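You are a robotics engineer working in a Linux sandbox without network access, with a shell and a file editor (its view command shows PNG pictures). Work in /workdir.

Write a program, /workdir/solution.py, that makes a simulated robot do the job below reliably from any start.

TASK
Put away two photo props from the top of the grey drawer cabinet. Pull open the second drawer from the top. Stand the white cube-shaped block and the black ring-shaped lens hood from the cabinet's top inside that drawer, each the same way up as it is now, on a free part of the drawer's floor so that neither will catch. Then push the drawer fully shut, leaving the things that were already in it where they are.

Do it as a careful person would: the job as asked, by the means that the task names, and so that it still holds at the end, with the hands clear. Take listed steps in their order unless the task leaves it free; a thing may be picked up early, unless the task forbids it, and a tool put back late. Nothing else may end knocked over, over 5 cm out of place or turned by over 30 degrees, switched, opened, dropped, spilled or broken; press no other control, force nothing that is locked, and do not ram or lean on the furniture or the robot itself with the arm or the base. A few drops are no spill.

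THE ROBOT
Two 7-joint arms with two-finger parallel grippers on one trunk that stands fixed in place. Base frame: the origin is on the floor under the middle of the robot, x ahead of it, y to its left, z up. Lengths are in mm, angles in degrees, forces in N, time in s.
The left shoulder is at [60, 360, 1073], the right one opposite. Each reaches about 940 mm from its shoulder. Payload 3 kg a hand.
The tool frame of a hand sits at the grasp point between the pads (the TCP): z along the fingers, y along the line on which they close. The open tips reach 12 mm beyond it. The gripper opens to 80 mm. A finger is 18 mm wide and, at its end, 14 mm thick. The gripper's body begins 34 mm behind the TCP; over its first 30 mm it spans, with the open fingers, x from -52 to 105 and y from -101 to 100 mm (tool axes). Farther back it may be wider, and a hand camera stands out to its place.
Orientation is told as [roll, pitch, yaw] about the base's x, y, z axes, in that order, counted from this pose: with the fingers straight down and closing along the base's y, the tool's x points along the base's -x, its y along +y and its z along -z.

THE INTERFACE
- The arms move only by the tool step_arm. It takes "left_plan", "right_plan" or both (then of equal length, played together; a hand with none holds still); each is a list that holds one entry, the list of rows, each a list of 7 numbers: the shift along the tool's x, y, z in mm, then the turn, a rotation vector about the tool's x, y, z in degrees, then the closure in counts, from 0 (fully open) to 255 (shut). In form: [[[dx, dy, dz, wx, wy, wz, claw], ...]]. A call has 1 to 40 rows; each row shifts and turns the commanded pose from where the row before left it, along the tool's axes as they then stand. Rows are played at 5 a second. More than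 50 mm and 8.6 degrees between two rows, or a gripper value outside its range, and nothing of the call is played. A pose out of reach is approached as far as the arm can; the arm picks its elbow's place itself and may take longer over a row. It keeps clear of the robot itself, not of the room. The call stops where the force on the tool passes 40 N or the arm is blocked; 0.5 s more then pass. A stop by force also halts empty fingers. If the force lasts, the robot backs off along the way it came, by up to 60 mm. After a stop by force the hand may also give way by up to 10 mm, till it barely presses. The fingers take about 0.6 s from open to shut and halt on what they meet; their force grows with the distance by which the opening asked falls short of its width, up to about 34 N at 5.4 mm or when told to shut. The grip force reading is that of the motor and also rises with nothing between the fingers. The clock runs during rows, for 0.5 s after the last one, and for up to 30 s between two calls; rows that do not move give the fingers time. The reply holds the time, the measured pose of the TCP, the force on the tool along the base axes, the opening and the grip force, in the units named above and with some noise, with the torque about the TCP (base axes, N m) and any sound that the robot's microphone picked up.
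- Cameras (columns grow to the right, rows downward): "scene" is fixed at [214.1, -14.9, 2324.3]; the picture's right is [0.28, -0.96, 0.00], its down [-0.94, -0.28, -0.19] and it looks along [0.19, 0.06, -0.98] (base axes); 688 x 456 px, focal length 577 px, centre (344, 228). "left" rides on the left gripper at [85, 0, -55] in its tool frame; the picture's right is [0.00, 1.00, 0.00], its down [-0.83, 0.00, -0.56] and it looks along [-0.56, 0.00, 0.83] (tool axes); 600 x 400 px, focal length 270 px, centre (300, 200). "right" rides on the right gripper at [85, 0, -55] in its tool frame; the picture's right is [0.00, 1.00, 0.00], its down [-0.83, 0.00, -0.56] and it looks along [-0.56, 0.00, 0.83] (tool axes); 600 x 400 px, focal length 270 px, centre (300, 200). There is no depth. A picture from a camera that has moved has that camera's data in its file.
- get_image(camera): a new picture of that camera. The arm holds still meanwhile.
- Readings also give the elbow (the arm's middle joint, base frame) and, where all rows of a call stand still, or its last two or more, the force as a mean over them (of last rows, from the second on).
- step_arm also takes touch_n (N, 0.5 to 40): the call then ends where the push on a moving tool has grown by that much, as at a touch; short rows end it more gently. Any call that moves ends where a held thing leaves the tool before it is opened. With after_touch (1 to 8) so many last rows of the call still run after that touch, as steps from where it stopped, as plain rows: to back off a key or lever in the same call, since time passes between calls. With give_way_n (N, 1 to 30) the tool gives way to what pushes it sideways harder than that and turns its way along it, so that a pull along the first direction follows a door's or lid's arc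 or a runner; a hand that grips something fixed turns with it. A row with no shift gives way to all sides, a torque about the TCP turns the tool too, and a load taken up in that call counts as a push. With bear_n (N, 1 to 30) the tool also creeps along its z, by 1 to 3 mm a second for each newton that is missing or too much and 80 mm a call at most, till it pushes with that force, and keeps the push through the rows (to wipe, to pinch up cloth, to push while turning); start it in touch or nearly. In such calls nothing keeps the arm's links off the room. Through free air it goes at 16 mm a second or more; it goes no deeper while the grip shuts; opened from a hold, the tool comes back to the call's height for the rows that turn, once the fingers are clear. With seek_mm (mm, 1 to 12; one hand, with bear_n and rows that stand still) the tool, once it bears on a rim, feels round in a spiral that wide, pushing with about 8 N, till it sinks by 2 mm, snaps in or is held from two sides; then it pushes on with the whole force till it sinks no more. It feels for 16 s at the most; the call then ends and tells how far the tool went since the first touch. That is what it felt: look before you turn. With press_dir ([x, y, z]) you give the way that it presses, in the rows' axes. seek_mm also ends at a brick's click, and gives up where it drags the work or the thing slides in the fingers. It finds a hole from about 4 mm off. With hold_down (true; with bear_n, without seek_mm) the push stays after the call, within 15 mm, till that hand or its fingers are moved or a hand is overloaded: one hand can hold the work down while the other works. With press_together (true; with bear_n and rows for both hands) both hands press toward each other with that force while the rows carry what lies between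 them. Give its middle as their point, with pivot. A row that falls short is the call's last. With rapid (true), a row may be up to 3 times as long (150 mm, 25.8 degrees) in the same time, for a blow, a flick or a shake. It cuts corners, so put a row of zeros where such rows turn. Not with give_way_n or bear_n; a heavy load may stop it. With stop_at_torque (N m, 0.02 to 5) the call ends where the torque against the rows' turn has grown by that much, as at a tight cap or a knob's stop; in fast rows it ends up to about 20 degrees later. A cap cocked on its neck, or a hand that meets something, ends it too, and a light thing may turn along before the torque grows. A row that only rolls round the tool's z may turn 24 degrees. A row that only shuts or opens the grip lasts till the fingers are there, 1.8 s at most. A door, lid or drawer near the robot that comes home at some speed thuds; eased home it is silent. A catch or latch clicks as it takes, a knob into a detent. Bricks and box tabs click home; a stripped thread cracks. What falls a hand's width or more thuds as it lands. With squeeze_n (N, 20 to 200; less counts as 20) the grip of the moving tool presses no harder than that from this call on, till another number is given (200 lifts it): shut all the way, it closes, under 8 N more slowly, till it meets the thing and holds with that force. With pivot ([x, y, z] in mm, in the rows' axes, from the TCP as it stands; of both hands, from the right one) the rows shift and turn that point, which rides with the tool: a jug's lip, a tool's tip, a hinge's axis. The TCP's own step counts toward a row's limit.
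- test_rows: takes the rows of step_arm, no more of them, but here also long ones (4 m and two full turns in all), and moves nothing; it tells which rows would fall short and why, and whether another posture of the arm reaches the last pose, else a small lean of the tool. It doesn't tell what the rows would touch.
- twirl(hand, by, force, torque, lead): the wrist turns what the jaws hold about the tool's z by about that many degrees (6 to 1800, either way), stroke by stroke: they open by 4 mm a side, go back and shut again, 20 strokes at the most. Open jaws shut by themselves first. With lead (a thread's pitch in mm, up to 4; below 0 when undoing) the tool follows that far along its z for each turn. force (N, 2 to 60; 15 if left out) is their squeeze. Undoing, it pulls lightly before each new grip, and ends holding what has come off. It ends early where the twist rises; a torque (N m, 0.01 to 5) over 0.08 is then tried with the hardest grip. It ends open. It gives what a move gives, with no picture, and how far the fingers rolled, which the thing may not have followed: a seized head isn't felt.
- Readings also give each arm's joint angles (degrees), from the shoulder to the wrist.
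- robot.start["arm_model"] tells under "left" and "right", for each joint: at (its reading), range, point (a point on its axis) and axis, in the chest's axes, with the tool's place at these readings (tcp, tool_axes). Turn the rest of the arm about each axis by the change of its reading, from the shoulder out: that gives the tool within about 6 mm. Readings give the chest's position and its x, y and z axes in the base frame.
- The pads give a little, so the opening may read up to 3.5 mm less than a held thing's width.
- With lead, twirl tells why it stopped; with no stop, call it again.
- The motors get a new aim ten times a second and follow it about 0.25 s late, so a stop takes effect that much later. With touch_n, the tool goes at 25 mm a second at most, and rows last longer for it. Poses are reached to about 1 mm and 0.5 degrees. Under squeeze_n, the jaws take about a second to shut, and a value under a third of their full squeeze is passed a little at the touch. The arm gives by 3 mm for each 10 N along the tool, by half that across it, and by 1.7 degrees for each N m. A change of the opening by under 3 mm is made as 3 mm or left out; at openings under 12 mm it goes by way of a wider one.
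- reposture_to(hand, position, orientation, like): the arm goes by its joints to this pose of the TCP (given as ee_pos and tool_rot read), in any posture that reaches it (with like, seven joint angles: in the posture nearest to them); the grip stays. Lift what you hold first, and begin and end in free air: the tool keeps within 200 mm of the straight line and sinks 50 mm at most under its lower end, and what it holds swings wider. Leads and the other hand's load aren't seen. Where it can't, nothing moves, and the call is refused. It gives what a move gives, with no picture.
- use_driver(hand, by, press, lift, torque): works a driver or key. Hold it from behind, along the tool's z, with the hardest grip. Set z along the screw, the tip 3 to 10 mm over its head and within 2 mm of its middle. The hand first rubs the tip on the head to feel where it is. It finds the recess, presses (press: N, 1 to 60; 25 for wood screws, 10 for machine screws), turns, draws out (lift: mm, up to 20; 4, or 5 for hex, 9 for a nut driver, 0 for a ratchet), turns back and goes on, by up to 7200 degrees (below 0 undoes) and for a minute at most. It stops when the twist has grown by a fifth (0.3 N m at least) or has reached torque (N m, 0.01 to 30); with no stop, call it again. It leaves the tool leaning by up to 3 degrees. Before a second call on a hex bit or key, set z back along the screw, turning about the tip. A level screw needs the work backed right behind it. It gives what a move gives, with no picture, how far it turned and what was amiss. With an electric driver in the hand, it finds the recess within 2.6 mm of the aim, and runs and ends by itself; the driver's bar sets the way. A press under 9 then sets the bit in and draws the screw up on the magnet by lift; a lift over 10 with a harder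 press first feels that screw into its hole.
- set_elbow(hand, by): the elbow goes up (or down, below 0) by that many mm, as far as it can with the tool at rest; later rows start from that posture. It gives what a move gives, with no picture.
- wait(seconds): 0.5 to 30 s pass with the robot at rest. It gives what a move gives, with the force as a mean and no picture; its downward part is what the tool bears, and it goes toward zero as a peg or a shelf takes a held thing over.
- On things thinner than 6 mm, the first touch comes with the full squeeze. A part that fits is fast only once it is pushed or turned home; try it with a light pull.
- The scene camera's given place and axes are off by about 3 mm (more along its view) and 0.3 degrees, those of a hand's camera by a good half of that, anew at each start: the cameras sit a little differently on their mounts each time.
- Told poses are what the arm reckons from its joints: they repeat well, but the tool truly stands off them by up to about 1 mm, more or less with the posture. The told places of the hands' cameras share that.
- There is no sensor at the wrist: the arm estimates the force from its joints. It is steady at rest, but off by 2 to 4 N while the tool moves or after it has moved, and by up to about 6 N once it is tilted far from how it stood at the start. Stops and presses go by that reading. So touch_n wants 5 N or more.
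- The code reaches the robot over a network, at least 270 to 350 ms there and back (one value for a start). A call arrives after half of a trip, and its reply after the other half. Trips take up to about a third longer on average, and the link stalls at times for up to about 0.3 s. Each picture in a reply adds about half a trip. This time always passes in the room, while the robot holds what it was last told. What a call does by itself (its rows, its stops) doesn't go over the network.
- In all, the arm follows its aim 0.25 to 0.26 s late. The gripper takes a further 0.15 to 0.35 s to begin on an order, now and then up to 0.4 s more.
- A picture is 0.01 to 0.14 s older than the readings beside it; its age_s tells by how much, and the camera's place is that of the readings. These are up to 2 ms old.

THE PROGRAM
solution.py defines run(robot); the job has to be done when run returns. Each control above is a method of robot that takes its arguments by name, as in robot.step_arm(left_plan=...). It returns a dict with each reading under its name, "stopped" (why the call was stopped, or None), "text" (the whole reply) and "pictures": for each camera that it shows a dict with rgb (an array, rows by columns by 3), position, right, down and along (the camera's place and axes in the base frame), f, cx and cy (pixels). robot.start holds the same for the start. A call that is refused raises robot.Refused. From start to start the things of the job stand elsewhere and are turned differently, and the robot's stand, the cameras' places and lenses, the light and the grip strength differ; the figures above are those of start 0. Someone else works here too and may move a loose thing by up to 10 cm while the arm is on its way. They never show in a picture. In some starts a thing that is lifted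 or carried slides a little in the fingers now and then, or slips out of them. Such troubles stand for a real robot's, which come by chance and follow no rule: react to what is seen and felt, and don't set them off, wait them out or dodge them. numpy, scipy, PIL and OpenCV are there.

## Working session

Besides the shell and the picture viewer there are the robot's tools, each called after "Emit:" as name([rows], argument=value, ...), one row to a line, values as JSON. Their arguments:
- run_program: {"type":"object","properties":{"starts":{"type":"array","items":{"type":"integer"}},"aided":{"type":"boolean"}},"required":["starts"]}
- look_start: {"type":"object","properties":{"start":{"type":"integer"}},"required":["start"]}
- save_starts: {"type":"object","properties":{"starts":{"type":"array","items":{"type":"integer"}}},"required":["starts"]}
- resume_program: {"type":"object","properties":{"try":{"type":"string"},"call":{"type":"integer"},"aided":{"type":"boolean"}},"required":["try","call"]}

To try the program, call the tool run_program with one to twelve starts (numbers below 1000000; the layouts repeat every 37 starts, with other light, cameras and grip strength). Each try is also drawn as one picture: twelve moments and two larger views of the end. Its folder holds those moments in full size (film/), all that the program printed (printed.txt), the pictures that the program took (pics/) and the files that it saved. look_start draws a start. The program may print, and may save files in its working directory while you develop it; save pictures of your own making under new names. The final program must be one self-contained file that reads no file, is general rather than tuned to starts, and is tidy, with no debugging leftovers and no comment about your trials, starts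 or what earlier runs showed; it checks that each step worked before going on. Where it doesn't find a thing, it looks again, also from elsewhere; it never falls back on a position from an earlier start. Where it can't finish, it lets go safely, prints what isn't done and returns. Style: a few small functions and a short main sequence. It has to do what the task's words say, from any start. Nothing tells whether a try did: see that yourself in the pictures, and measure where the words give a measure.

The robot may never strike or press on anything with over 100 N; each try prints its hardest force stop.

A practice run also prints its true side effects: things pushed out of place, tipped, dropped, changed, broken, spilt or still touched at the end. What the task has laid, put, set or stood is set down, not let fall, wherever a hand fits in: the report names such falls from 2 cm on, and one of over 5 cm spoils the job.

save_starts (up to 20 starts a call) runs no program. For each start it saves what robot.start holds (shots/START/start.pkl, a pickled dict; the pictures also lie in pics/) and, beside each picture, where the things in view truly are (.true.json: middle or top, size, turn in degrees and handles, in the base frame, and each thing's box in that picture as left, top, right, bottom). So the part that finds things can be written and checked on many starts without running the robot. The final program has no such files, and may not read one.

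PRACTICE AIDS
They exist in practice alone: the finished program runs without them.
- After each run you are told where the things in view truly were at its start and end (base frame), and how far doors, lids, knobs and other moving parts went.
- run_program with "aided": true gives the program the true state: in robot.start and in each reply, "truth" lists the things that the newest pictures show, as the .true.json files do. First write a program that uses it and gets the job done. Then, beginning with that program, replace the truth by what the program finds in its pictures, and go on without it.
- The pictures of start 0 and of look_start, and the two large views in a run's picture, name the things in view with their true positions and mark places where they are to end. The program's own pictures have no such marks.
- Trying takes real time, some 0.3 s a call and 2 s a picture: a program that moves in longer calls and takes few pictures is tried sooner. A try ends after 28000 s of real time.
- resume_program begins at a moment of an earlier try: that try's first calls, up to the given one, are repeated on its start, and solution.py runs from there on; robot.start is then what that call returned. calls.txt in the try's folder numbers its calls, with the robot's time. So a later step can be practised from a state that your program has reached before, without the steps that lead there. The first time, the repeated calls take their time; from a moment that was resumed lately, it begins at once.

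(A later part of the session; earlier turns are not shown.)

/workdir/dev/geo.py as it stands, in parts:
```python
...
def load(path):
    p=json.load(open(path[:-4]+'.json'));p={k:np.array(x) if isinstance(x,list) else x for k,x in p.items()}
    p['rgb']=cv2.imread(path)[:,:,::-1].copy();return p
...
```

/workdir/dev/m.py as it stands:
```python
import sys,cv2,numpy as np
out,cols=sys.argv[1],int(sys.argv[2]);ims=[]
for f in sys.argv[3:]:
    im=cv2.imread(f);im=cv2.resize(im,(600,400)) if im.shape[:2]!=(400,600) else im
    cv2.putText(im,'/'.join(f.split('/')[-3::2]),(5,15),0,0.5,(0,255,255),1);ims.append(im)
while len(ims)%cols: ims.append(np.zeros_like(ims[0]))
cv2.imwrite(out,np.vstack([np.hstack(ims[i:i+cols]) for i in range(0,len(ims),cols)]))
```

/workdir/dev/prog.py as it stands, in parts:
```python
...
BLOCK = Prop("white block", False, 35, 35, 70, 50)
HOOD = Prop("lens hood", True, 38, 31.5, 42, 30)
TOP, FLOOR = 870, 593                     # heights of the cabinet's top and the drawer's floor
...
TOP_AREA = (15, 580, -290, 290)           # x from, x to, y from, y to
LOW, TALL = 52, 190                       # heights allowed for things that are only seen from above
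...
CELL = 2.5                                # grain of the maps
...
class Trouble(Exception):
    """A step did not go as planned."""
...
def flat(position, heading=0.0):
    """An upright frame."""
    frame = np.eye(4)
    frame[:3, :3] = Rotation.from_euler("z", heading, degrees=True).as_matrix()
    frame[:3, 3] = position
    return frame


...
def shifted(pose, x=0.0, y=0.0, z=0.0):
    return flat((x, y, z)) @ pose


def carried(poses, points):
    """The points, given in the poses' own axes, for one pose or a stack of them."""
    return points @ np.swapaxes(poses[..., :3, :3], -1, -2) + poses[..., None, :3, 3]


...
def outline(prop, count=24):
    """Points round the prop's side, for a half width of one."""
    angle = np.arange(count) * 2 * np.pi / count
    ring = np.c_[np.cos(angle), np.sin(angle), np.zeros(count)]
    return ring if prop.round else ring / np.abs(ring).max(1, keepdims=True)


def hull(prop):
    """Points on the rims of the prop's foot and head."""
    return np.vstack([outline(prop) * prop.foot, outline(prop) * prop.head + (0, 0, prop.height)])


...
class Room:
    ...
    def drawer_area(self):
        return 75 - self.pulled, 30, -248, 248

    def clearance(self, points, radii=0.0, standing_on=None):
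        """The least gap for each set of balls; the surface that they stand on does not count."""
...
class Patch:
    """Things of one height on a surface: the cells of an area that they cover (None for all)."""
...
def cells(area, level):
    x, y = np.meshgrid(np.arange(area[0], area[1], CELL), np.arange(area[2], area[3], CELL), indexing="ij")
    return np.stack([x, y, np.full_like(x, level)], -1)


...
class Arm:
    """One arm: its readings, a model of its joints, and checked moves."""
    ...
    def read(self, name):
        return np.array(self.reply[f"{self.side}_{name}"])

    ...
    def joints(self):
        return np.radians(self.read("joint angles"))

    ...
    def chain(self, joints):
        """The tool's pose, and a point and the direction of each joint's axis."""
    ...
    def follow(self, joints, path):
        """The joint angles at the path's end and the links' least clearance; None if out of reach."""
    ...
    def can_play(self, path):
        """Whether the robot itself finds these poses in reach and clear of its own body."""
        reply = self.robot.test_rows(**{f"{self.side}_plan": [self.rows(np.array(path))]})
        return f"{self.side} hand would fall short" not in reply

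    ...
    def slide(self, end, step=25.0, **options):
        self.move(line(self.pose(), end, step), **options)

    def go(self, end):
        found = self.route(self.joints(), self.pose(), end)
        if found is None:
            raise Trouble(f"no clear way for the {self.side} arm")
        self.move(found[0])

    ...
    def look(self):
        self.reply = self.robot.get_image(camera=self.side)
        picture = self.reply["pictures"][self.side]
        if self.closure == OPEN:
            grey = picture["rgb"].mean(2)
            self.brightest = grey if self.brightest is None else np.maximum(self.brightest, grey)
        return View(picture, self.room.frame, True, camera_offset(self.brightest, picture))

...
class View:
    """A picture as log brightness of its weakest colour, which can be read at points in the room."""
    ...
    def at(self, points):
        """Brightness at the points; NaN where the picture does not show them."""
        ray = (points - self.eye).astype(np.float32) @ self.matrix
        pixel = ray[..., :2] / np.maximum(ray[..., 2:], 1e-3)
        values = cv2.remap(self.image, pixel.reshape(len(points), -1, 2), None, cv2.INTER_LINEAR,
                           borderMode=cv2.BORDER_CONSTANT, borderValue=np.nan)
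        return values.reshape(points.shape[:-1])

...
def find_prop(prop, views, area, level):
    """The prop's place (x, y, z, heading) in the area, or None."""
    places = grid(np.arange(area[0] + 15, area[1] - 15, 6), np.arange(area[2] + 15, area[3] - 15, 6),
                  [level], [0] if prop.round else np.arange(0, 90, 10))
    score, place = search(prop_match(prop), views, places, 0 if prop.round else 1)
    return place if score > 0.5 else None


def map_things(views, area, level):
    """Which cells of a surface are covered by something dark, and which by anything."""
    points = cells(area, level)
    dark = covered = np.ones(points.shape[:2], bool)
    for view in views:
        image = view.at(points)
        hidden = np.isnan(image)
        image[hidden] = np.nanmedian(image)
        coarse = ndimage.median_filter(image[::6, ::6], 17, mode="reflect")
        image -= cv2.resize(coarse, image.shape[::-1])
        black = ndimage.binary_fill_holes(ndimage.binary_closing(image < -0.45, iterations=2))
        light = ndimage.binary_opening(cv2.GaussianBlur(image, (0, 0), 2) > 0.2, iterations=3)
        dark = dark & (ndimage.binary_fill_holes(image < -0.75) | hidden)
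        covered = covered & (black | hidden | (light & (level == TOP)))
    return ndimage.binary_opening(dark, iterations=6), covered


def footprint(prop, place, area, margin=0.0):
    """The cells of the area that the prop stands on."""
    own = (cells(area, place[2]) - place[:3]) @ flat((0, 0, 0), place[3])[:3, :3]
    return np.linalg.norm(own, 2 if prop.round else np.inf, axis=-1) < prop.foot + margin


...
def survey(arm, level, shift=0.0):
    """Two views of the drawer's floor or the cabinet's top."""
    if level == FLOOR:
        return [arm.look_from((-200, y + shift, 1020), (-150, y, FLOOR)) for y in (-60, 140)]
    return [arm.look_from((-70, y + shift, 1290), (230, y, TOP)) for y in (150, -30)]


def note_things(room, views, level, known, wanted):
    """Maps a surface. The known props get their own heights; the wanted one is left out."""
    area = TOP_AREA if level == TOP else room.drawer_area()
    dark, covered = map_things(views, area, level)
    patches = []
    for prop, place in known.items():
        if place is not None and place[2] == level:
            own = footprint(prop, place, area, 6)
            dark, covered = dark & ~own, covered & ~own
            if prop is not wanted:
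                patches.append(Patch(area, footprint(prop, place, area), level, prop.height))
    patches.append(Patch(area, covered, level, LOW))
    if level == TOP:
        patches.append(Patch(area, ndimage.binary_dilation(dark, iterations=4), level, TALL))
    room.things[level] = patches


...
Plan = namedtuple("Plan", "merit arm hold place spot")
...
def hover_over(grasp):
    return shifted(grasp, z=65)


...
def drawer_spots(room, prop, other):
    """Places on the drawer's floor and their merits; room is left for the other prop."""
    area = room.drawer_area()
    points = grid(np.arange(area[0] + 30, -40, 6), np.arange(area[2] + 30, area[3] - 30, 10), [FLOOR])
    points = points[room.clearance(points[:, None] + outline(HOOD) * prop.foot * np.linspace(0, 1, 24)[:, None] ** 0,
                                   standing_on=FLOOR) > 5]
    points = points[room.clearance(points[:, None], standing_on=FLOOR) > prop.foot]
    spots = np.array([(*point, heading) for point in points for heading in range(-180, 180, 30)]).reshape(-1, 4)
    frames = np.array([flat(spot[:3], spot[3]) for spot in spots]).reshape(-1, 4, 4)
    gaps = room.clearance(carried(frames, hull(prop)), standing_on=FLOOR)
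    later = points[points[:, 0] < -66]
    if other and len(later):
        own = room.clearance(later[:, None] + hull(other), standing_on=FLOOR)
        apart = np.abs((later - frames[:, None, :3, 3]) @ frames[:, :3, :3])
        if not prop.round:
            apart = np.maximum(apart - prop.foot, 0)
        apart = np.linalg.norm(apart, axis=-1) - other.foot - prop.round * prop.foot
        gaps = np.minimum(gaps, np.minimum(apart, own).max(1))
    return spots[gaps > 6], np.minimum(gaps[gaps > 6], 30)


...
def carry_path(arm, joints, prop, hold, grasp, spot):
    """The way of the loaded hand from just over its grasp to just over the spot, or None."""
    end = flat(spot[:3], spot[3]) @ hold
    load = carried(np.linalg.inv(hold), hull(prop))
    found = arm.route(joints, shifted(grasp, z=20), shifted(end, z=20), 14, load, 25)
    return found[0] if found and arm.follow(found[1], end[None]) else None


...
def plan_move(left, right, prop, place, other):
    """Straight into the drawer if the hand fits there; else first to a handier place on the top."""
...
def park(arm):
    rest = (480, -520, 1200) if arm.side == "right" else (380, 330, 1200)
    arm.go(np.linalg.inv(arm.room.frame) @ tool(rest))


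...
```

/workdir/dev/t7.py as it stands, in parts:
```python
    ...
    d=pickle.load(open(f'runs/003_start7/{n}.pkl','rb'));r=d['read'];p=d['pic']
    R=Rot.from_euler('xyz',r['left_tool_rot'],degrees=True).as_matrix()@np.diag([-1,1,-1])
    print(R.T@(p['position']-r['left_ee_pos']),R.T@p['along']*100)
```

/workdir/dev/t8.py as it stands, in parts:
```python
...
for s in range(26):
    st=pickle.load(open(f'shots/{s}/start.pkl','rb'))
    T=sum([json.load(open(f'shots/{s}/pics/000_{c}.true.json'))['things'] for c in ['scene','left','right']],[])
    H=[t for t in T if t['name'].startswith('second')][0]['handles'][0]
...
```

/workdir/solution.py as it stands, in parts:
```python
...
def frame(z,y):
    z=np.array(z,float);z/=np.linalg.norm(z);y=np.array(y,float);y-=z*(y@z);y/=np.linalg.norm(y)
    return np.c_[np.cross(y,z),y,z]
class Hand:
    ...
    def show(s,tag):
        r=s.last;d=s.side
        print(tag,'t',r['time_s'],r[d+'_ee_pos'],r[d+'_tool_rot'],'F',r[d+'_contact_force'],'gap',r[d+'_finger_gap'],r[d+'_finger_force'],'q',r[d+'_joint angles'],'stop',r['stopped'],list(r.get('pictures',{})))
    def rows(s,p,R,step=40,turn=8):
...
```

```bash
cd /workdir; python - <<'E'
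import re
s=open('dev/prog.py').read()
s=s.replace('''        self.reply = self.robot.get_image(camera=self.side)
        picture = self.reply["pictures"][self.side]
''','''        picture = self.robot.get_image(camera=self.side)["pictures"][self.side]
''')
s=s.replace('''    points = points[room.clearance(points[:, None] + outline(HOOD) * prop.foot * np.linspace(0, 1, 24)[:, None] ** 0,
                                   standing_on=FLOOR) > 5]
    points = points[room.clearance(points[:, None], standing_on=FLOOR) > prop.foot]
''','''    points = points[room.clearance(points[:, None], standing_on=FLOOR) > prop.foot + 4]
''')
open('dev/prog.py','w').write(s)
E
cat > dev/hook.py <<'E'


# ---- DEV HOOK
import time as _t, traceback as _tb, pickle as _pk, functools as _ft
np.set_printoptions(precision=1, suppress=True, linewidth=200)
_L = open("log.txt", "w")
_S = {"room": None, "n": 0, "depth": 0, "truth": {}, "t": 0}
def _log(*a):
    print("  " * _S["depth"], *a, file=_L); _L.flush()
def _short(x):
    if isinstance(x, Arm): return x.side
    if isinstance(x, Prop): return x.name
    if isinstance(x, Plan): return "Plan(m=%.1f %s tilt=%.0f place=%s spot=%s)" % (x.merit, x.arm.side, np.degrees(np.arctan2(x.hold[0, 2], -x.hold[2, 2])), x.place, x.spot)
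    if isinstance(x, np.ndarray): return str(x) if x.size <= 8 else ("pose%s" % x[:3, 3] if x.shape == (4, 4) else "arr%s" % (x.shape,))
    if isinstance(x, (float, np.floating)): return "%.2f" % x
    if isinstance(x, (tuple, list)): return "(" + ",".join(map(_short, x)) + ")"
    if isinstance(x, dict): return "{" + ",".join(_short(k) + ":" + _short(v) for k, v in x.items()) + "}"
    if isinstance(x, (int, str, bool, type(None))): return str(x)
    return type(x).__name__
def _wrap(name):
    if name not in globals(): return
    f = globals()[name]
    @_ft.wraps(f)
    def g(*a, **k):
        _log(">", name, *map(_short, a)); _S["depth"] += 1; t = _t.process_time()
        try:
            r = f(*a, **k)
        except BaseException as e:
            _S["depth"] -= 1; _log("!", name, repr(e)); raise
        _S["depth"] -= 1; _log("<", name, _short(r), "cpu %.1f" % (_t.process_time() - t))
        return r
    globals()[name] = g
for _n in "find_cabinet find_bars search find_prop plan_move open_drawer shut_drawer pick_up set_down stow survey camera_offset park take_handle leave_handle run_drawer roll_on_handle check_stowed locate let_go inspect".split():
    _wrap(_n)
class _Spy:
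    def __init__(s, r): s._r = r; s.start = r.start; s.Refused = r.Refused; s.note(r.start)
    def note(s, reply):
        T = reply.get("truth")
        if not T: return
        room = _S["room"]
        for t in (T["things"] if isinstance(T, dict) else T):
            _S["truth"][t["name"]] = t
        if room is not None and room.frame[0, 3]:
            inv = np.linalg.inv(room.frame)
            for t in (T["things"] if isinstance(T, dict) else T):
                if "block" in t["name"] or "fifty-five" in t["name"]:
                    _log("   TRUE", t["name"][:12], carried(inv, np.array([t["centre"]], float))[0], "yaw %.1f" % ((t.get("yaw", 0) - np.degrees(np.arctan2(room.frame[1, 0], room.frame[0, 0]))) % 90), "tilt", t.get("tilt"))
                if t["name"].startswith("second"):
                    _log("   TRUE handle", carried(inv, np.array(t["handles"], float))[0], "frame yaw %.2f" % np.degrees(np.arctan2(room.frame[1, 0], room.frame[0, 0])))
    def __getattr__(s, name):
        f = getattr(s._r, name)
        def g(**k):
            _S["n"] += 1
            r = f(**k)
            side = "right" if "right_plan" in k or k.get("hand") == "right" or k.get("camera") == "right" else "left"
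            opts = {a: b for a, b in k.items() if "plan" not in a}
            if side + "_ee_pos" in r and name != "test_rows":
                p = carried(np.linalg.inv(_S["room"].frame), np.array([r[side + "_ee_pos"]]))[0]
                _log("#%d" % _S["n"], name, side[0], len(k.get(side + "_plan", [[]])[0]), opts or "", "t", r["time_s"], p, "F", r[side + "_contact_force"], "gap", r[side + "_finger_gap"], r[side + "_finger_force"], "q", np.rint(r[side + "_joint angles"]).astype(int), r["stopped"] or "", {a: b for a, b in r.items() if "sound" in a or "heard" in a} or "")
            else:
                _log("#%d" % _S["n"], name, side[0], opts or "", r.get(side + " hand would fall short", "")[:150])
            s.note(r)
            return r
        return g
_Room = Room
class Room(_Room):
    def __init__(s): super().__init__(); _S["room"] = s
_run = run
def run(robot):
    try:
        _run(_Spy(robot))
    except BaseException as e:
        _log(_tb.format_exc()); print("EXC", repr(e)[:300])
    _pk.dump(dict(frame=_S["room"].frame, pulled=_S["room"].pulled, truth=_S["truth"]), open("state.pkl", "wb"))
E
cat > dev/mk.sh <<'E'
cd /workdir
if [ "$1" = dev ]; then cat dev/prog.py dev/hook.py > solution.py; else cp dev/prog.py solution.py; fi
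python -m py_compile solution.py
E
sh dev/mk.sh dev
```

```text
(no output)
```

Emit:
run_program(starts=[0], aided=true)

```text
start 0: the program ran to its end; ended at 33 s after 16 calls; force stops 0; side effects: gear drawers drawer3 is still touched; picture: runs/008_start0/film.png
truly, at the start (base frame, mm): second gear cabinet drawer middle [805.0, 240.0, 609.0], slid to 0.0 (shut 0.0, open 445.0); square display block middle [532.0, 247.0, 905.0], turned -119.0 degrees; fifty-five millimetre lens hood middle [884.0, 344.0, 891.0], turned 177.0 degrees; grey card middle [697.0, 301.0, 871.0], turned -51.0 degrees; pen middle [811.0, 529.0, 945.0], turned 46.0 degrees; pencil middle [840.0, 517.0, 959.0], turned 105.0 degrees; pen middle [804.0, 554.0, 945.0], turned -16.0 degrees; pencil middle [823.0, 579.0, 959.0], turned -74.0 degrees; pen middle [859.0, 540.0, 945.0], turned 163.0 degrees; boxed flash middle [449.0, 704.0, 1177.0], turned -42.0 degrees; marker pen middle [845.0, 558.0, 941.0], turned -28.0 degrees
truly, at the end (base frame, mm): second gear cabinet drawer middle [545.0, -21.0, 609.0], slid to 368.7 (shut 0.0, open 445.0); square display block middle [532.0, 247.0, 905.0], turned -119.0 degrees; second gear cabinet drawer inside top [590.0, 24.0, 593.0], turned -45.0 degrees; fifty-five millimetre lens hood middle [884.0, 344.0, 891.0], turned 177.0 degrees; fifty-two millimetre polarising filter middle [475.0, -83.0, 596.0], turned -135.0 degrees; sixty-seven millimetre neutral density filter middle [539.0, -153.0, 596.0], turned -135.0 degrees; sixty-seven millimetre ultraviolet filter middle [407.0, -25.0, 596.0], turned -135.0 degrees; fifty-five millimetre yellow filter middle [600.0, -214.0, 596.0], turned -135.0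 degrees; fifty-five millimetre ultraviolet filter middle [339.0, 43.0, 596.0], turned -135.0 degrees; sixty-seven millimetre lens hood middle [603.0, -44.0, 618.0], turned -135.0 degrees; rear lens cap middle [682.0, -124.0, 598.0], turned -135.0 degrees; fifty-two millimetre lens hood middle [441.0, 116.0, 608.0], turned -135.0 degrees
truly, parts that move: second gear cabinet drawer slides from 0 (shut) to 445 (open) mm: 0 at the start, 0 to 368.7 on the way, 368.7 at the end; top gear cabinet drawer slides from 0 (shut) to 445 (open) mm: 0 at the start, 0 to 0 on the way, 0 at the end; third gear cabinet drawer slides from 0 (shut) to 445 (open) mm: 0 at the start, 0 to 0 on the way, 0 at the end; bottom gear cabinet drawer slides from 0 (shut) to 445 (open) mm: 0 at the start, 0 to 0 on the way, 0 at the end
EXC KeyError('handles')
```

```bash
cd /workdir; sed -i 's/if t\["name"\].startswith("second"):/if t["name"].startswith("second") and "handles" in t:/' dev/hook.py; sh dev/mk.sh dev; cat runs/008_start0/log.txt | cut -c1-230 | head -70
```

```text
 > find_cabinet _Spy left right Room
   > search function (View,View,View) arr(45600, 4) 0.60
   < search (0.34,[642.5  75.1   0.   45. ]) cpu 1.7
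   > park right
     #1 step_arm r 11  t 5.3 [-534.6 -305.5 1200. ] F [-1.6, 1.2, 0.8] gap 80.0 0.0 q [  2 -21 -19 121  -7  80 -15]  
        TRUE handle [ -0.4   1.7 625. ] frame yaw 45.00
        TRUE square displ [ 43.4 199.7 905. ] yaw 16.0 tilt 0
        TRUE fifty-five m [360.9  19.4 891. ] yaw 42.0 tilt 0
   < park None cpu 0.0
   > find_bars left (761,625,490,355) 0.00
     #2 step_arm l 15  t 9.1 [-81.4  -0.4 913. ] F [0.4, 0.9, 1.5] gap 80.0 0.1 q [ 22  25  13 110 -14  46  89]  
        TRUE handle [ -0.4   1.7 625. ] frame yaw 45.00
        TRUE square displ [ 43.4 199.7 905. ] yaw 16.0 tilt 0
        TRUE fifty-five m [360.9  19.4 891. ] yaw 42.0 tilt 0
     #3 get_image l {'camera': 'left'} 
        TRUE handle [ -0.4   1.7 625. ] frame yaw 45.00
        TRUE square displ [ 43.4 199.7 905. ] yaw 16.0 tilt 0
        TRUE fifty-five m [360.9  19.4 891. ] yaw 42.0 tilt 0
     > camera_offset arr(400, 600) {position:[521.7 -45.8 961.3],right:[-0.7  0.7  0. ],down:[0.5 0.5 0.6],along:[ 0.4  0.4 -0.8],f:269.50,cx:300.00,cy:200.00,age_s:0.04,rgb:arr(400, 600, 3)}
     < camera_offset 1.28 cpu 0.0
     > search function (View) arr(630, 4) 0.40
     < search (0.51,[-0.4  0.4  0.   0. ]) cpu 0.0
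   < find_bars [-0.4  0.4  0.   0. ] cpu 0.1
 < find_cabinet None cpu 1.8
 > open_drawer left
   > take_handle left 25
     #4 step_arm l 14  t 13.4 [-131.    -0.7  685. ] F [2.5, 2.3, 4.5] gap 80.0 0.1 q [ 56  60  -4  95 -80  64  68]  
        TRUE handle [  0.    1.3 625. ] frame yaw 45.00
        TRUE square displ [ 43.8 199.3 905. ] yaw 16.0 tilt 0
        TRUE fifty-five m [361.3  19.  891. ] yaw 42.0 tilt 0
     #5 step_arm l 5  t 15.2 [-32.9   7.1 640.5] F [2.2, 2.2, 3.4] gap 32.9 0.0 q [ 48  66  -8  92 -88  56  71]  
        TRUE handle [  0.    1.3 625. ] frame yaw 45.00
        TRUE square displ [ 43.8 199.3 905. ] yaw 16.0 tilt 0
        TRUE fifty-five m [361.3  19.  891. ] yaw 42.0 tilt 0
     #6 step_arm l 8 {'touch_n': 9} t 17.7 [ -2.4  -0.2 625.5] F [0.7, -0.6, 3.9] gap 32.9 0.0 q [ 46  70  -9  87 -88  55  70]  
        TRUE handle [  0.    1.3 625. ] frame yaw 45.00
        TRUE square displ [ 43.8 199.3 905. ] yaw 16.0 tilt 0
        TRUE fifty-five m [361.3  19.  891. ] yaw 42.0 tilt 0
     #7 step_arm l 2  t 19.4 [ -2.   -0.1 625.7] F [0.6, 1.0, 5.1] gap 11.8 33.8 q [ 46  70  -9  87 -88  55  70]  
        TRUE handle [  0.    1.3 625. ] frame yaw 45.00
        TRUE square displ [ 43.8 199.3 905. ] yaw 16.0 tilt 0
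        TRUE fifty-five m [361.3  19.  891. ] yaw 42.0 tilt 0
   < take_handle None cpu 0.0
   > run_drawer left 110
     #8 step_arm l 8 {'give_way_n': 8} t 21.8 [-111.6   -0.1  625.7] F [3.3, 4.3, 2.0] gap 11.8 34.1 q [ 53  70  -4  88 -82  63  69]  
        TRUE handle [-109.6    0.6  625. ] frame yaw 45.00
        TRUE square displ [ 43.8 199.3 905. ] yaw 16.0 tilt 0
        TRUE fifty-five m [361.3  19.  891. ] yaw 42.0 tilt 0
   < run_drawer None cpu 0.0
   > roll_on_handle left 18
     #9 step_arm l 2  t 23.4 [-111.9   -0.2  625.8] F [2.3, 2.8, 2.1] gap 16.7 0.0 q [ 53  70  -4  88 -82  63  69]  
        TRUE handle [-109.6    0.6  625. ] frame yaw 45.00
        TRUE square displ [ 43.8 199.3 905. ] yaw 16.0 tilt 0
        TRUE fifty-five m [361.3  19.  891. ] yaw 42.0 tilt 0
     #10 step_arm l 3  t 24.9 [-112.    -0.1  626.3] F [1.6, 2.8, 1.7] gap 16.7 0.0 q [ 44  63   0  94 -82  46  68]  
        TRUE handle [-109.6    0.6  625. ] frame yaw 45.00
        TRUE square displ [ 43.8 199.3 905. ] yaw 16.0 tilt 0
        TRUE fifty-five m [361.3  19.  891. ] yaw 42.0 tilt 0
     #11 step_arm l 2  t 26.6 [-111.6   -0.1  626.5] F [1.4, 3.4, 3.9] gap 11.8 34.1 q [ 44  63   0  94 -82  46  68]  
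        TRUE handle [-109.6    0.6  625. ] frame yaw 45.00
        TRUE square displ [ 43.8 199.3 905. ] yaw 16.0 tilt 0
        TRUE fifty-five m [361.3  19.  891. ] yaw 42.0 tilt 0
   < roll_on_handle None cpu 0.0
   #12 test_rows l  row 1, 2, 3 (row 1: the arm would meet the robot's body; short by 6.0 mm and 0.0 degrees; another posture of the arm reaches the last pose)
      TRUE handle [-109.6    0.6  625. ] frame yaw 45.00
      TRUE square displ [ 43.8 199.3 905. ] yaw 16.0 tilt 0
      TRUE fifty-five m [361.3  19.  891. ] yaw 42.0 tilt 0
   #13 test_rows l  row 2, 3 (row 2: the arm would meet the robot's body; short by 20.0 mm and 0.0 degrees; another posture of the arm reaches the last pose)
      TRUE handle [-109.6    0.6  625. ] frame yaw 45.00
      TRUE square displ [ 43.8 199.3 905. ] yaw 16.0 tilt 0
```

Emit:
run_program(starts=[0], aided=true)

```text
start 0: the program ran to its end; ended at 53 s after 28 calls; force stops 0; side effects: none; picture: runs/009_start0/film.png
truly, at the start (base frame, mm): second gear cabinet drawer middle [805.0, 240.0, 609.0], slid to 0.0 (shut 0.0, open 445.0); square display block middle [532.0, 247.0, 905.0], turned -119.0 degrees; fifty-five millimetre lens hood middle [884.0, 344.0, 891.0], turned 177.0 degrees; grey card middle [697.0, 301.0, 871.0], turned -51.0 degrees; pen middle [811.0, 529.0, 945.0], turned 46.0 degrees; pencil middle [840.0, 517.0, 959.0], turned 105.0 degrees; pen middle [804.0, 554.0, 945.0], turned -16.0 degrees; pencil middle [823.0, 579.0, 959.0], turned -74.0 degrees; pen middle [859.0, 540.0, 945.0], turned 163.0 degrees; boxed flash middle [449.0, 704.0, 1177.0], turned -42.0 degrees; marker pen middle [845.0, 558.0, 941.0], turned -28.0 degrees
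truly, at the end (base frame, mm): second gear cabinet drawer middle [544.0, -22.0, 609.0], slid to 370.2 (shut 0.0, open 445.0); square display block middle [532.0, 247.0, 905.0], turned -119.0 degrees; second gear cabinet drawer inside top [589.0, 23.0, 593.0], turned -45.0 degrees; fifty-five millimetre lens hood middle [884.0, 344.0, 891.0], turned 177.0 degrees; short spare divider middle [871.0, 98.0, 887.0], turned 52.0 degrees; grey card middle [697.0, 301.0, 871.0], turned -51.0 degrees
truly, parts that move: second gear cabinet drawer slides from 0 (shut) to 445 (open) mm: 0 at the start, 0 to 370.2 on the way, 370.2 at the end; top gear cabinet drawer slides from 0 (shut) to 445 (open) mm: 0 at the start, 0 to 0 on the way, 0 at the end; third gear cabinet drawer slides from 0 (shut) to 445 (open) mm: 0 at the start, 0 to 0 on the way, 0 at the end; bottom gear cabinet drawer slides from 0 (shut) to 445 (open) mm: 0 at the start, 0 to 0 on the way, 0 at the end
EXC Trouble('it is out of reach')
```

```bash
cd /workdir; python - <<'E'
s=open('dev/hook.py').read()
s=s.replace('''_log("   TRUE", t["name"][:12],''','''_once(t["name"], "   TRUE", t["name"][:12],''').replace('''_log("   TRUE handle",''','''_once("h", "   TRUE handle",''')
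s=s.replace("def _short(x):",'''def _once(key, *a):
    text = " ".join(map(str, a))
    if _S.get(key) != text: _S[key] = text; _log(text)
def _short(x):''')
s=s.replace('''    return type(x).__name__''','''    return type(x).__name__''').replace('''if isinstance(x, dict): return''','''if isinstance(x, dict) and "rgb" in x: return "pic"
    if isinstance(x, dict): return''')
open('dev/hook.py','w').write(s)
E
sh dev/mk.sh dev; grep -v TRUE runs/009_start0/log.txt | cut -c1-200 | sed -n 33,100p; ls runs/009_start0/pics/*.png;  python dev/m.py dev/o.png 2 $(ls runs/009_start0/pics/*_left.png | tail -4)
```

```text
   #14 test_rows l  row 2, 3 (row 2: the arm would meet the robot's body; short by 9.0 mm and 0.0 degrees; another posture of the arm reaches the last pose)
   #15 test_rows l  
   > run_drawer left 370
     #16 step_arm l 19 {'give_way_n': 8} t 32.0 [-372.4    0.4  627.1] F [1.7, 5.9, 4.2] gap 11.8 34.0 q [ 62  71  11  78 -66  66  66]  
   < run_drawer None cpu 0.0
   > leave_handle left
     #17 step_arm l 2  t 34.1 [-372.4    0.4  627.1] F [3.7, 2.0, 2.4] gap 32.9 0.0 q [ 62  71  11  78 -67  66  66]  
     #18 step_arm l 2  t 35.3 [-398.3    5.2  649.9] F [2.9, 2.5, 1.7] gap 32.9 0.1 q [ 63  68  12  79 -66  68  66]  
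     #19 step_arm l 6  t 37.4 [-407.6    5.   780.3] F [1.7, 0.9, 1.8] gap 32.9 0.2 q [ 62  51  15  90 -61  72  61]  
     #20 step_arm l 2  t 39.2 [-407.8    4.8  780.5] F [2.7, 1.2, 1.8] gap 80.0 0.1 q [ 62  51  15  90 -61  73  61]  
   < leave_handle None cpu 0.0
 < open_drawer None cpu 0.0
 > stow left right white block {}
   > survey left 593
     #21 step_arm l 14  t 42.8 [-133.6  -60.6  946.1] F [-0.3, 1.3, -0.4] gap 80.0 0.2 q [16 34 23 93  3 59 80]  
     #22 get_image l {'camera': 'left'} 
     > camera_offset arr(400, 600) {position:[ 542.4 -110.4 1021.9],right:[-0.7  0.7  0. ],down:[0.7 0.7 0.3],along:[ 0.2  0.2 -0.9],f:269.50,cx:300.00,cy:200.00,age_s:0.04,rgb:arr(400, 600, 3)}
     < camera_offset 1.33 cpu 0.0
     #23 step_arm l 6  t 45.6 [-131.5  140.3  942.3] F [1.4, -0.6, 0.3] gap 80.0 0.0 q [  5   2  27 137  20  46  62]  
     #24 get_image l {'camera': 'left'} 
     > camera_offset arr(400, 600) {position:[ 400.7   31.8 1018.6],right:[-0.7  0.7 -0. ],down:[0.7 0.7 0.3],along:[ 0.2  0.2 -0.9],f:269.50,cx:300.00,cy:200.00,age_s:0.03,rgb:arr(400, 600, 3)}
     < camera_offset 1.33 cpu 0.0
   < survey (View,View) cpu 0.1
   > survey left 870
     #25 step_arm l 9  t 49.0 [  24.6  151.2 1257.1] F [1.9, 1.0, 0.4] gap 80.0 0.1 q [ -2 -12  22 106  -8  80  66]  
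     #26 get_image l {'camera': 'left'} 
     > camera_offset arr(400, 600) {position:[ 483.9  130.9 1290.9],right:[-0.7  0.7 -0. ],down:[0.5 0.5 0.7],along:[ 0.5  0.5 -0.7],f:269.50,cx:300.00,cy:200.00,age_s:0.03,rgb:arr(400, 600, 3)}
     < camera_offset 1.41 cpu 0.0
     #27 step_arm l 5  t 51.8 [  24.5  -29.7 1256.3] F [1.9, 1.0, 2.3] gap 80.0 0.1 q [ 12  28  27  57 -26  96  78]  
     #28 get_image l {'camera': 'left'} 
     > camera_offset arr(400, 600) {position:[ 612.5    3.3 1290.3],right:[-0.7  0.7  0. ],down:[0.5 0.5 0.7],along:[ 0.5  0.5 -0.7],f:269.50,cx:300.00,cy:200.00,age_s:0.05,rgb:arr(400, 600, 3)}
     < camera_offset 1.35 cpu 0.0
   < survey (View,View) cpu 0.1
   > find_prop white block (View,View) (15,580,-290,290) 870
     > search function (View,View) arr(74520, 4) 1
     < search (0.83,[ 41.3 199.  870.   17.3]) cpu 0.7
   < find_prop [ 41.3 199.  870.   17.3] cpu 0.8
   > find_prop lens hood (View,View) (15,580,-290,290) 870
     > search function (View,View) arr(8280, 4) 0
     < search (0.80,[362.9  18.3 870.    0. ]) cpu 0.1
   < find_prop [362.9  18.3 870.    0. ] cpu 0.1
   > plan_move left right white block [ 41.3 199.  870.   17.3] lens hood
   ! plan_move Trouble('it is out of reach')
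 ! stow Trouble('it is out of reach')
 Traceback (most recent call last):
  File "solution.py", line 853, in run
    _run(_Spy(robot))
    ~~~~^^^^^^^^^^^^^
  File "solution.py", line 778, in run
    stow(left, right, prop, stowed)
    ~~~~^^^^^^^^^^^^^^^^^^^^^^^^^^^
  File "solution.py", line 809, in g
    r = f(*a, **k)
  File "solution.py", line 758, in stow
    plan = plan_move(left, right, prop, known[prop], other)
  File "solution.py", line 809, in g
    r = f(*a, **k)
  File "solution.py", line 617, in plan_move
    raise Trouble("it is out of reach")
<run_path>.Trouble: it is out of reach

runs/009_start0/pics/000_left.png
runs/009_start0/pics/000_right.png
runs/009_start0/pics/000_scene.png
runs/009_start0/pics/004_left.png
runs/009_start0/pics/029_left.png
runs/009_start0/pics/031_left.png
runs/009_start0/pics/034_left.png
runs/009_start0/pics/036_left.png
```

View /workdir/dev/o.png

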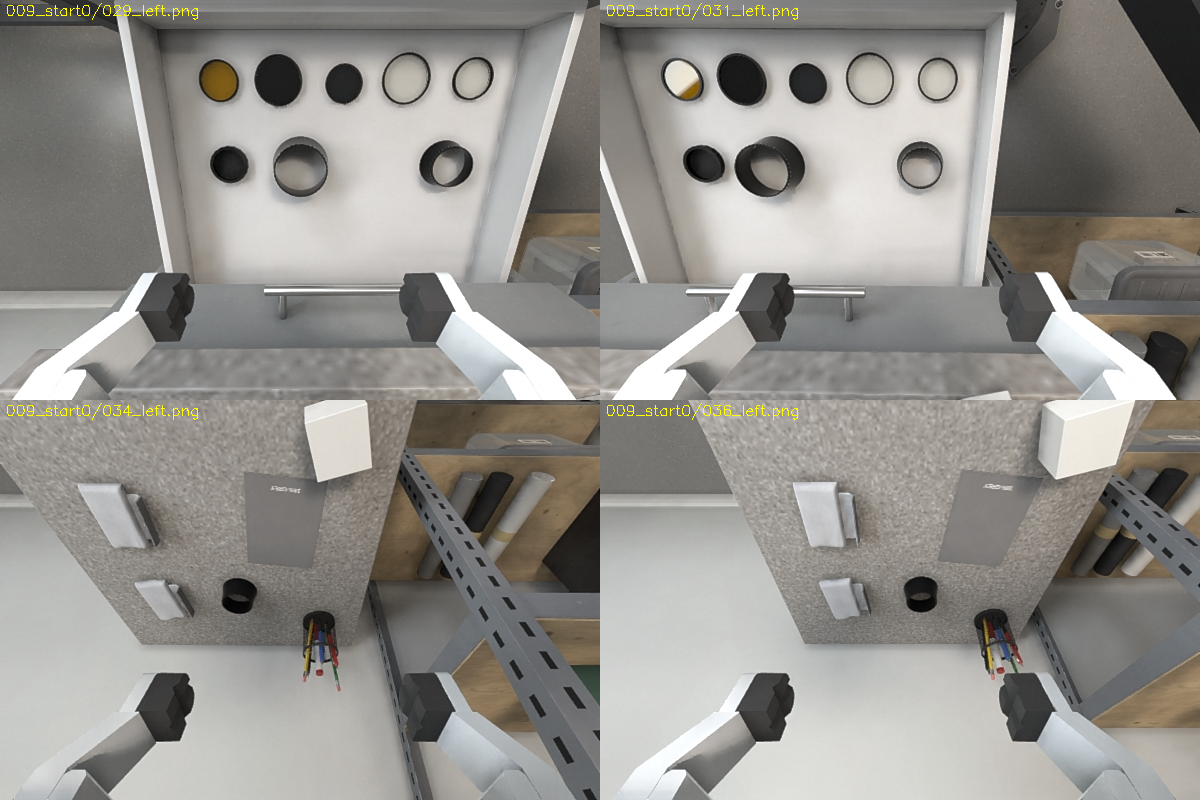

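```bash
cd /workdir; sed -i 's/arm.look_from((-70, y + shift, 1290), (230, y, TOP))/arm.look_from((-100, y + shift, 1320), (185, y, TOP))/' dev/prog.py
cat > dev/t9.py <<'E'
import sys,time,json,pickle,glob;sys.path.insert(0,'dev')
from prog import *
import geo
np.set_printoptions(precision=1,suppress=True,linewidth=200)
d='runs/009_start0/'
st=pickle.load(open(d+'state.pkl','rb'))
P=[geo.load(f) for f in sorted(glob.glob(d+'pics/*_left.png'))]
V=[View(p,st['frame'],True,1.3) for p in P]
room=Room();room.frame=st['frame'];room.pulled=st['pulled']
note_things(room,V[2:4],FLOOR,{},BLOCK)
known={e:find_prop(e,V[4:6],TOP_AREA,TOP) for e in (BLOCK,HOOD)}
note_things(room,V[4:6],TOP,known,BLOCK)
ims=[]
for lv,vs,area in((FLOOR,V[2:4],room.drawer_area()),(TOP,V[4:6],TOP_AREA)):
    row=[np.nan_to_num(np.exp(v.at(cells(area,lv)))-8) for v in vs]
    row+=[np.clip(p.map*10,0,255) for p in room.things[lv]]
    row=np.hstack(row);ims.append(row)
W=max(i.shape[1] for i in ims)
cv2.imwrite('dev/o.png',np.vstack([np.pad(i,((0,4),(0,W-i.shape[1]))) for i in ims]).astype(np.uint8))
E
python dev/t9.py
```

```text
(no output)
```

View /workdir/dev/o.png

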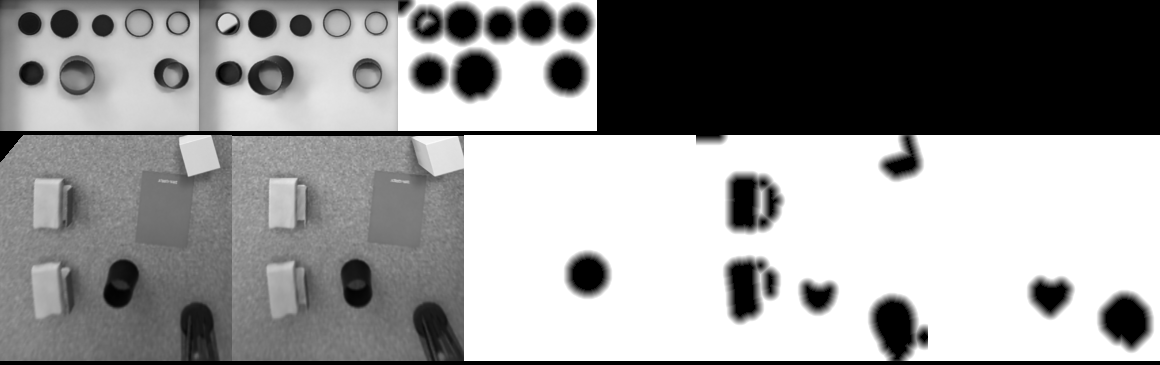

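```bash
cd /workdir; python - <<'E'
s=open('dev/prog.py').read()
a=s.index('def map_things');b=s.index('def footprint')
s=s[:a]+'''def silhouette(view, prop, place, area):
    """The cells of the area that the prop hides from this view."""
    rays = carried(flat(place[:3], place[3]), hull(prop)) - view.eye
    points = view.eye + rays * (place[2] - view.eye[2]) / rays[:, 2:]
    mask = np.zeros(cells(area, 0).shape[:2], np.uint8)
    corners = np.rint((points[:, 1::-1] - (area[2], area[0])) / CELL).astype(np.int32)
    return ndimage.binary_dilation(cv2.fillConvexPoly(mask, cv2.convexHull(corners), 1), iterations=4)


def map_things(views, area, level, props):
    """Which cells of a surface are covered by something dark, and which by anything but the props."""
    points = cells(area, level)
    dark = covered = behind = np.ones(points.shape[:2], bool)
    for view in views:
        image = view.at(points)
        shaded = np.any([0 * behind] + [silhouette(view, *each, area) for each in props.items()], 0)
        hidden = np.isnan(image) | shaded
        image[hidden] = np.nanmedian(image)
        coarse = ndimage.median_filter(image[::6, ::6], 17, mode="reflect")
        image -= cv2.resize(coarse, image.shape[::-1])
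        black = ndimage.binary_fill_holes(ndimage.binary_closing(image < -0.45, iterations=2))
        light = ndimage.binary_opening(cv2.GaussianBlur(image, (0, 0), 2) > 0.2, iterations=3)
        dark = dark & (ndimage.binary_fill_holes(image < -0.75) | hidden)
        covered = covered & (black | hidden | (light & (level == TOP)))
        behind = behind & shaded
    return ndimage.binary_opening(dark & ~behind, iterations=6), covered & ~behind


'''+s[b:]
a=s.index('    dark, covered = map_things(views, area, level)');b=s.index('    patches.append(Patch(area, covered')
s=s[:a]+'''    here = {prop: place for prop, place in known.items() if place is not None and place[2] == level}
    dark, covered = map_things(views, area, level, here)
    patches = [Patch(area, footprint(prop, place, area), level, prop.height)
               for prop, place in here.items() if prop is not wanted]
'''+s[b:]
open('dev/prog.py','w').write(s)
E
python dev/t9.py
cat > dev/t10.py <<'E'
# offline planner test on saved layouts with maps from a real run
import sys,time,json,pickle,glob;sys.path.insert(0,'dev')
from prog import *
import geo,prog
np.set_printoptions(precision=1,suppress=True,linewidth=200)
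d='runs/009_start0/'
st=pickle.load(open(d+'state.pkl','rb'))
P=[geo.load(f) for f in sorted(glob.glob(d+'pics/*_left.png'))]
V=[View(p,st['frame'],True,1.3) for p in P]
r0=Room();r0.frame=st['frame'];r0.pulled=st['pulled']
_,dcov=map_things(V[2:4],r0.drawer_area(),FLOOR,{})
known={e:find_prop(e,V[4:6],TOP_AREA,TOP) for e in (BLOCK,HOOD)}
tdark,tcov=map_things(V[4:6],TOP_AREA,TOP,known);tcov[:30,:30]=0;tdark[:30,:30]=0
class Rb: pass
def setup(s):
    S=pickle.load(open(f'shots/{s}/start.pkl','rb'))
    T=sum([json.load(open(f'shots/{s}/pics/000_{c}.true.json'))['things'] for c in ['scene','left','right']],[])
    H=[t for t in T if t['name'].startswith('second')][0]['handles'][0]
    room=Room();room.frame=flat((H[0],H[1],0),45);inv=np.linalg.inv(room.frame)
    pl={}
    for prop,key in((BLOCK,'block'),(HOOD,'fifty-five millimetre lens')):
        t=[t for t in T if key in t['name']]
        if t: pl[prop]=np.r_[carried(inv,np.array([t[0]['centre']],float))[0,:2],TOP,(t[0]['yaw']-45)%90 if not prop.round else 0]
    rb=Rb();rb.start=S
    return room,Arm(rb,'left',room),Arm(rb,'right',room),pl,H
def put(arm,joints):
    pose=arm.room.frame@arm.chain(joints)[0]
    arm.reply=dict(arm.reply);arm.reply[arm.side+'_ee_pos']=pose[:3,3];arm.reply[arm.side+'_joint angles']=np.degrees(joints)
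    arm.reply[arm.side+'_tool_rot']=Rotation.from_matrix(pose[:3,:3]@np.diag([-1.,1,-1])).as_euler('xyz',degrees=True)
def fake(arm):
    def move(path,**k):
        r=arm.follow(arm.joints(),path)
        if r is None: raise Trouble('ik')
        put(arm,r[0])
    arm.move=move;arm.look=lambda:None
def maps(room,pl,wanted):
    a=room.drawer_area();n=cells(a,0).shape[0]
    cov=np.vstack([dcov,np.zeros((50,dcov.shape[1]),bool)])[:n]
    room.things[FLOOR]=[Patch(a,cov,FLOOR,LOW)]+[Patch(a,footprint(p,x,a),FLOOR,p.height) for p,x in pl.items() if x[2]==FLOOR]
    room.things[TOP]=[Patch(TOP_AREA,tcov,TOP,LOW),Patch(TOP_AREA,ndimage.binary_dilation(tdark,iterations=4),TOP,TALL)]+[Patch(TOP_AREA,footprint(p,x,TOP_AREA),TOP,p.height) for p,x in pl.items() if x[2]==TOP and p is not wanted]
def trial(s,change=None,pulled=None):
    room,L,R,pl,H=setup(s);fake(L);fake(R)
    if change: change(pl)
    out=[]
    park(R)
    room.pulled=pulled or min(370,10*int((35+(H[0]-172)*2**.5-297)/10))
    print(s,H[:2],room.pulled,{p.name:x for p,x in pl.items()})
    for prop,other in((BLOCK,HOOD),(HOOD,None)):
        if prop not in pl: continue
        for k in range(4):
            maps(room,pl,prop);survey(L,FLOOR);survey(L,TOP);t=time.time()
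            try: plan=plan_move(L,R,prop,pl[prop],other)
            except Trouble as e: print('   FAIL',prop.name,e,round(time.time()-t,1));return False
            print('   ',prop.name,plan.arm.side,'m %.0f tilt %.0f'%(plan.merit,np.degrees(np.arctan2(plan.hold[0,2],-plan.hold[2,2]))),plan.place,plan.spot,'cpu %.1f'%(time.time()-t))
            A=plan.arm;g=flat(plan.place[:3],plan.place[3])@plan.hold
            A.go(hover_over(g));A.slide(g);A.slide(shifted(g,z=20));A.move(carry_path(A,A.joints(),prop,plan.hold,g,plan.spot));A.slide(shifted(A.pose(),z=45))
            if A is R: park(R)
            pl[prop]=plan.spot.copy()
            if plan.spot[2]==FLOOR: break
        else: print('   FAIL loops');return False
    return True
if __name__=='__main__':
    for s in map(int,sys.argv[1:]):
        try: trial(s)
        except Trouble as e: print('   EXC',e)
E
python dev/t10.py 0 1 2 3 4 5
```

```text
0 [641.0, 76.0] 370 {'white block': array([ 43.8, 198. , 870. ,  16. ]), 'lens hood': array([361.3,  17.7, 870. ,   0. ])}
    white block left m 103 tilt 10 [ 43.8 198.  870.  286. ] [-61.  52. 593.   0.] cpu 2.3
    lens hood left m 90 tilt -10 [361.3  17.7 870.  165. ] [-157.   52.  593. -180.] cpu 1.5
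1 [641.0, 146.0] 370 {'white block': array([  58. , -176.8,  870. ,   16. ]), 'lens hood': array([432.7,   7.1, 870. ,   0. ])}
    white block left m 99 tilt 10 [  58.  -176.8  870.   286. ] [-61.  52. 593.   0.] cpu 1.9
    lens hood left m 71 tilt -30 [432.7   7.1 870.  150. ] [-151.   62.  593.  120.] cpu 0.4
2 [641.0, 146.0] 370 {'white block': array([119.5, -12. , 870. ,  53. ]), 'lens hood': array([283.5,  -9.2, 870. ,   0. ])}
    white block left m 103 tilt 10 [119.5 -12.  870.  233. ] [-61.  52. 593.   0.] cpu 2.2
    lens hood left m 98 tilt -10 [283.5  -9.2 870.  210. ] [-157.   52.  593. -180.] cpu 1.8
3 [747.0, 111.0] 370 {'white block': array([  42.4, -127.3,  870. ,   75. ]), 'lens hood': array([196.6, -15.6, 870. ,   0. ])}
   EXC no clear way for the left arm
4 [677.0, 111.0] 370 {'white block': array([ 49.5, 130.1, 870. ,  28. ]), 'lens hood': array([ 47.4, -75.7, 870. ,   0. ])}
    white block left m 103 tilt 10 [ 49.5 130.1 870.  298. ] [-61.  52. 593.   0.] cpu 2.2
    lens hood left m 99 tilt 0 [ 47.4 -75.7 870.  210. ] [-157.   52.  593.    0.] cpu 2.0
5 [677.0, 40.0] 370 {'white block': array([ 43.1,  38.9, 870. ,  59. ]), 'lens hood': array([347.9,  50.9, 870. ,   0. ])}
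   EXC no clear way for the left arm
```

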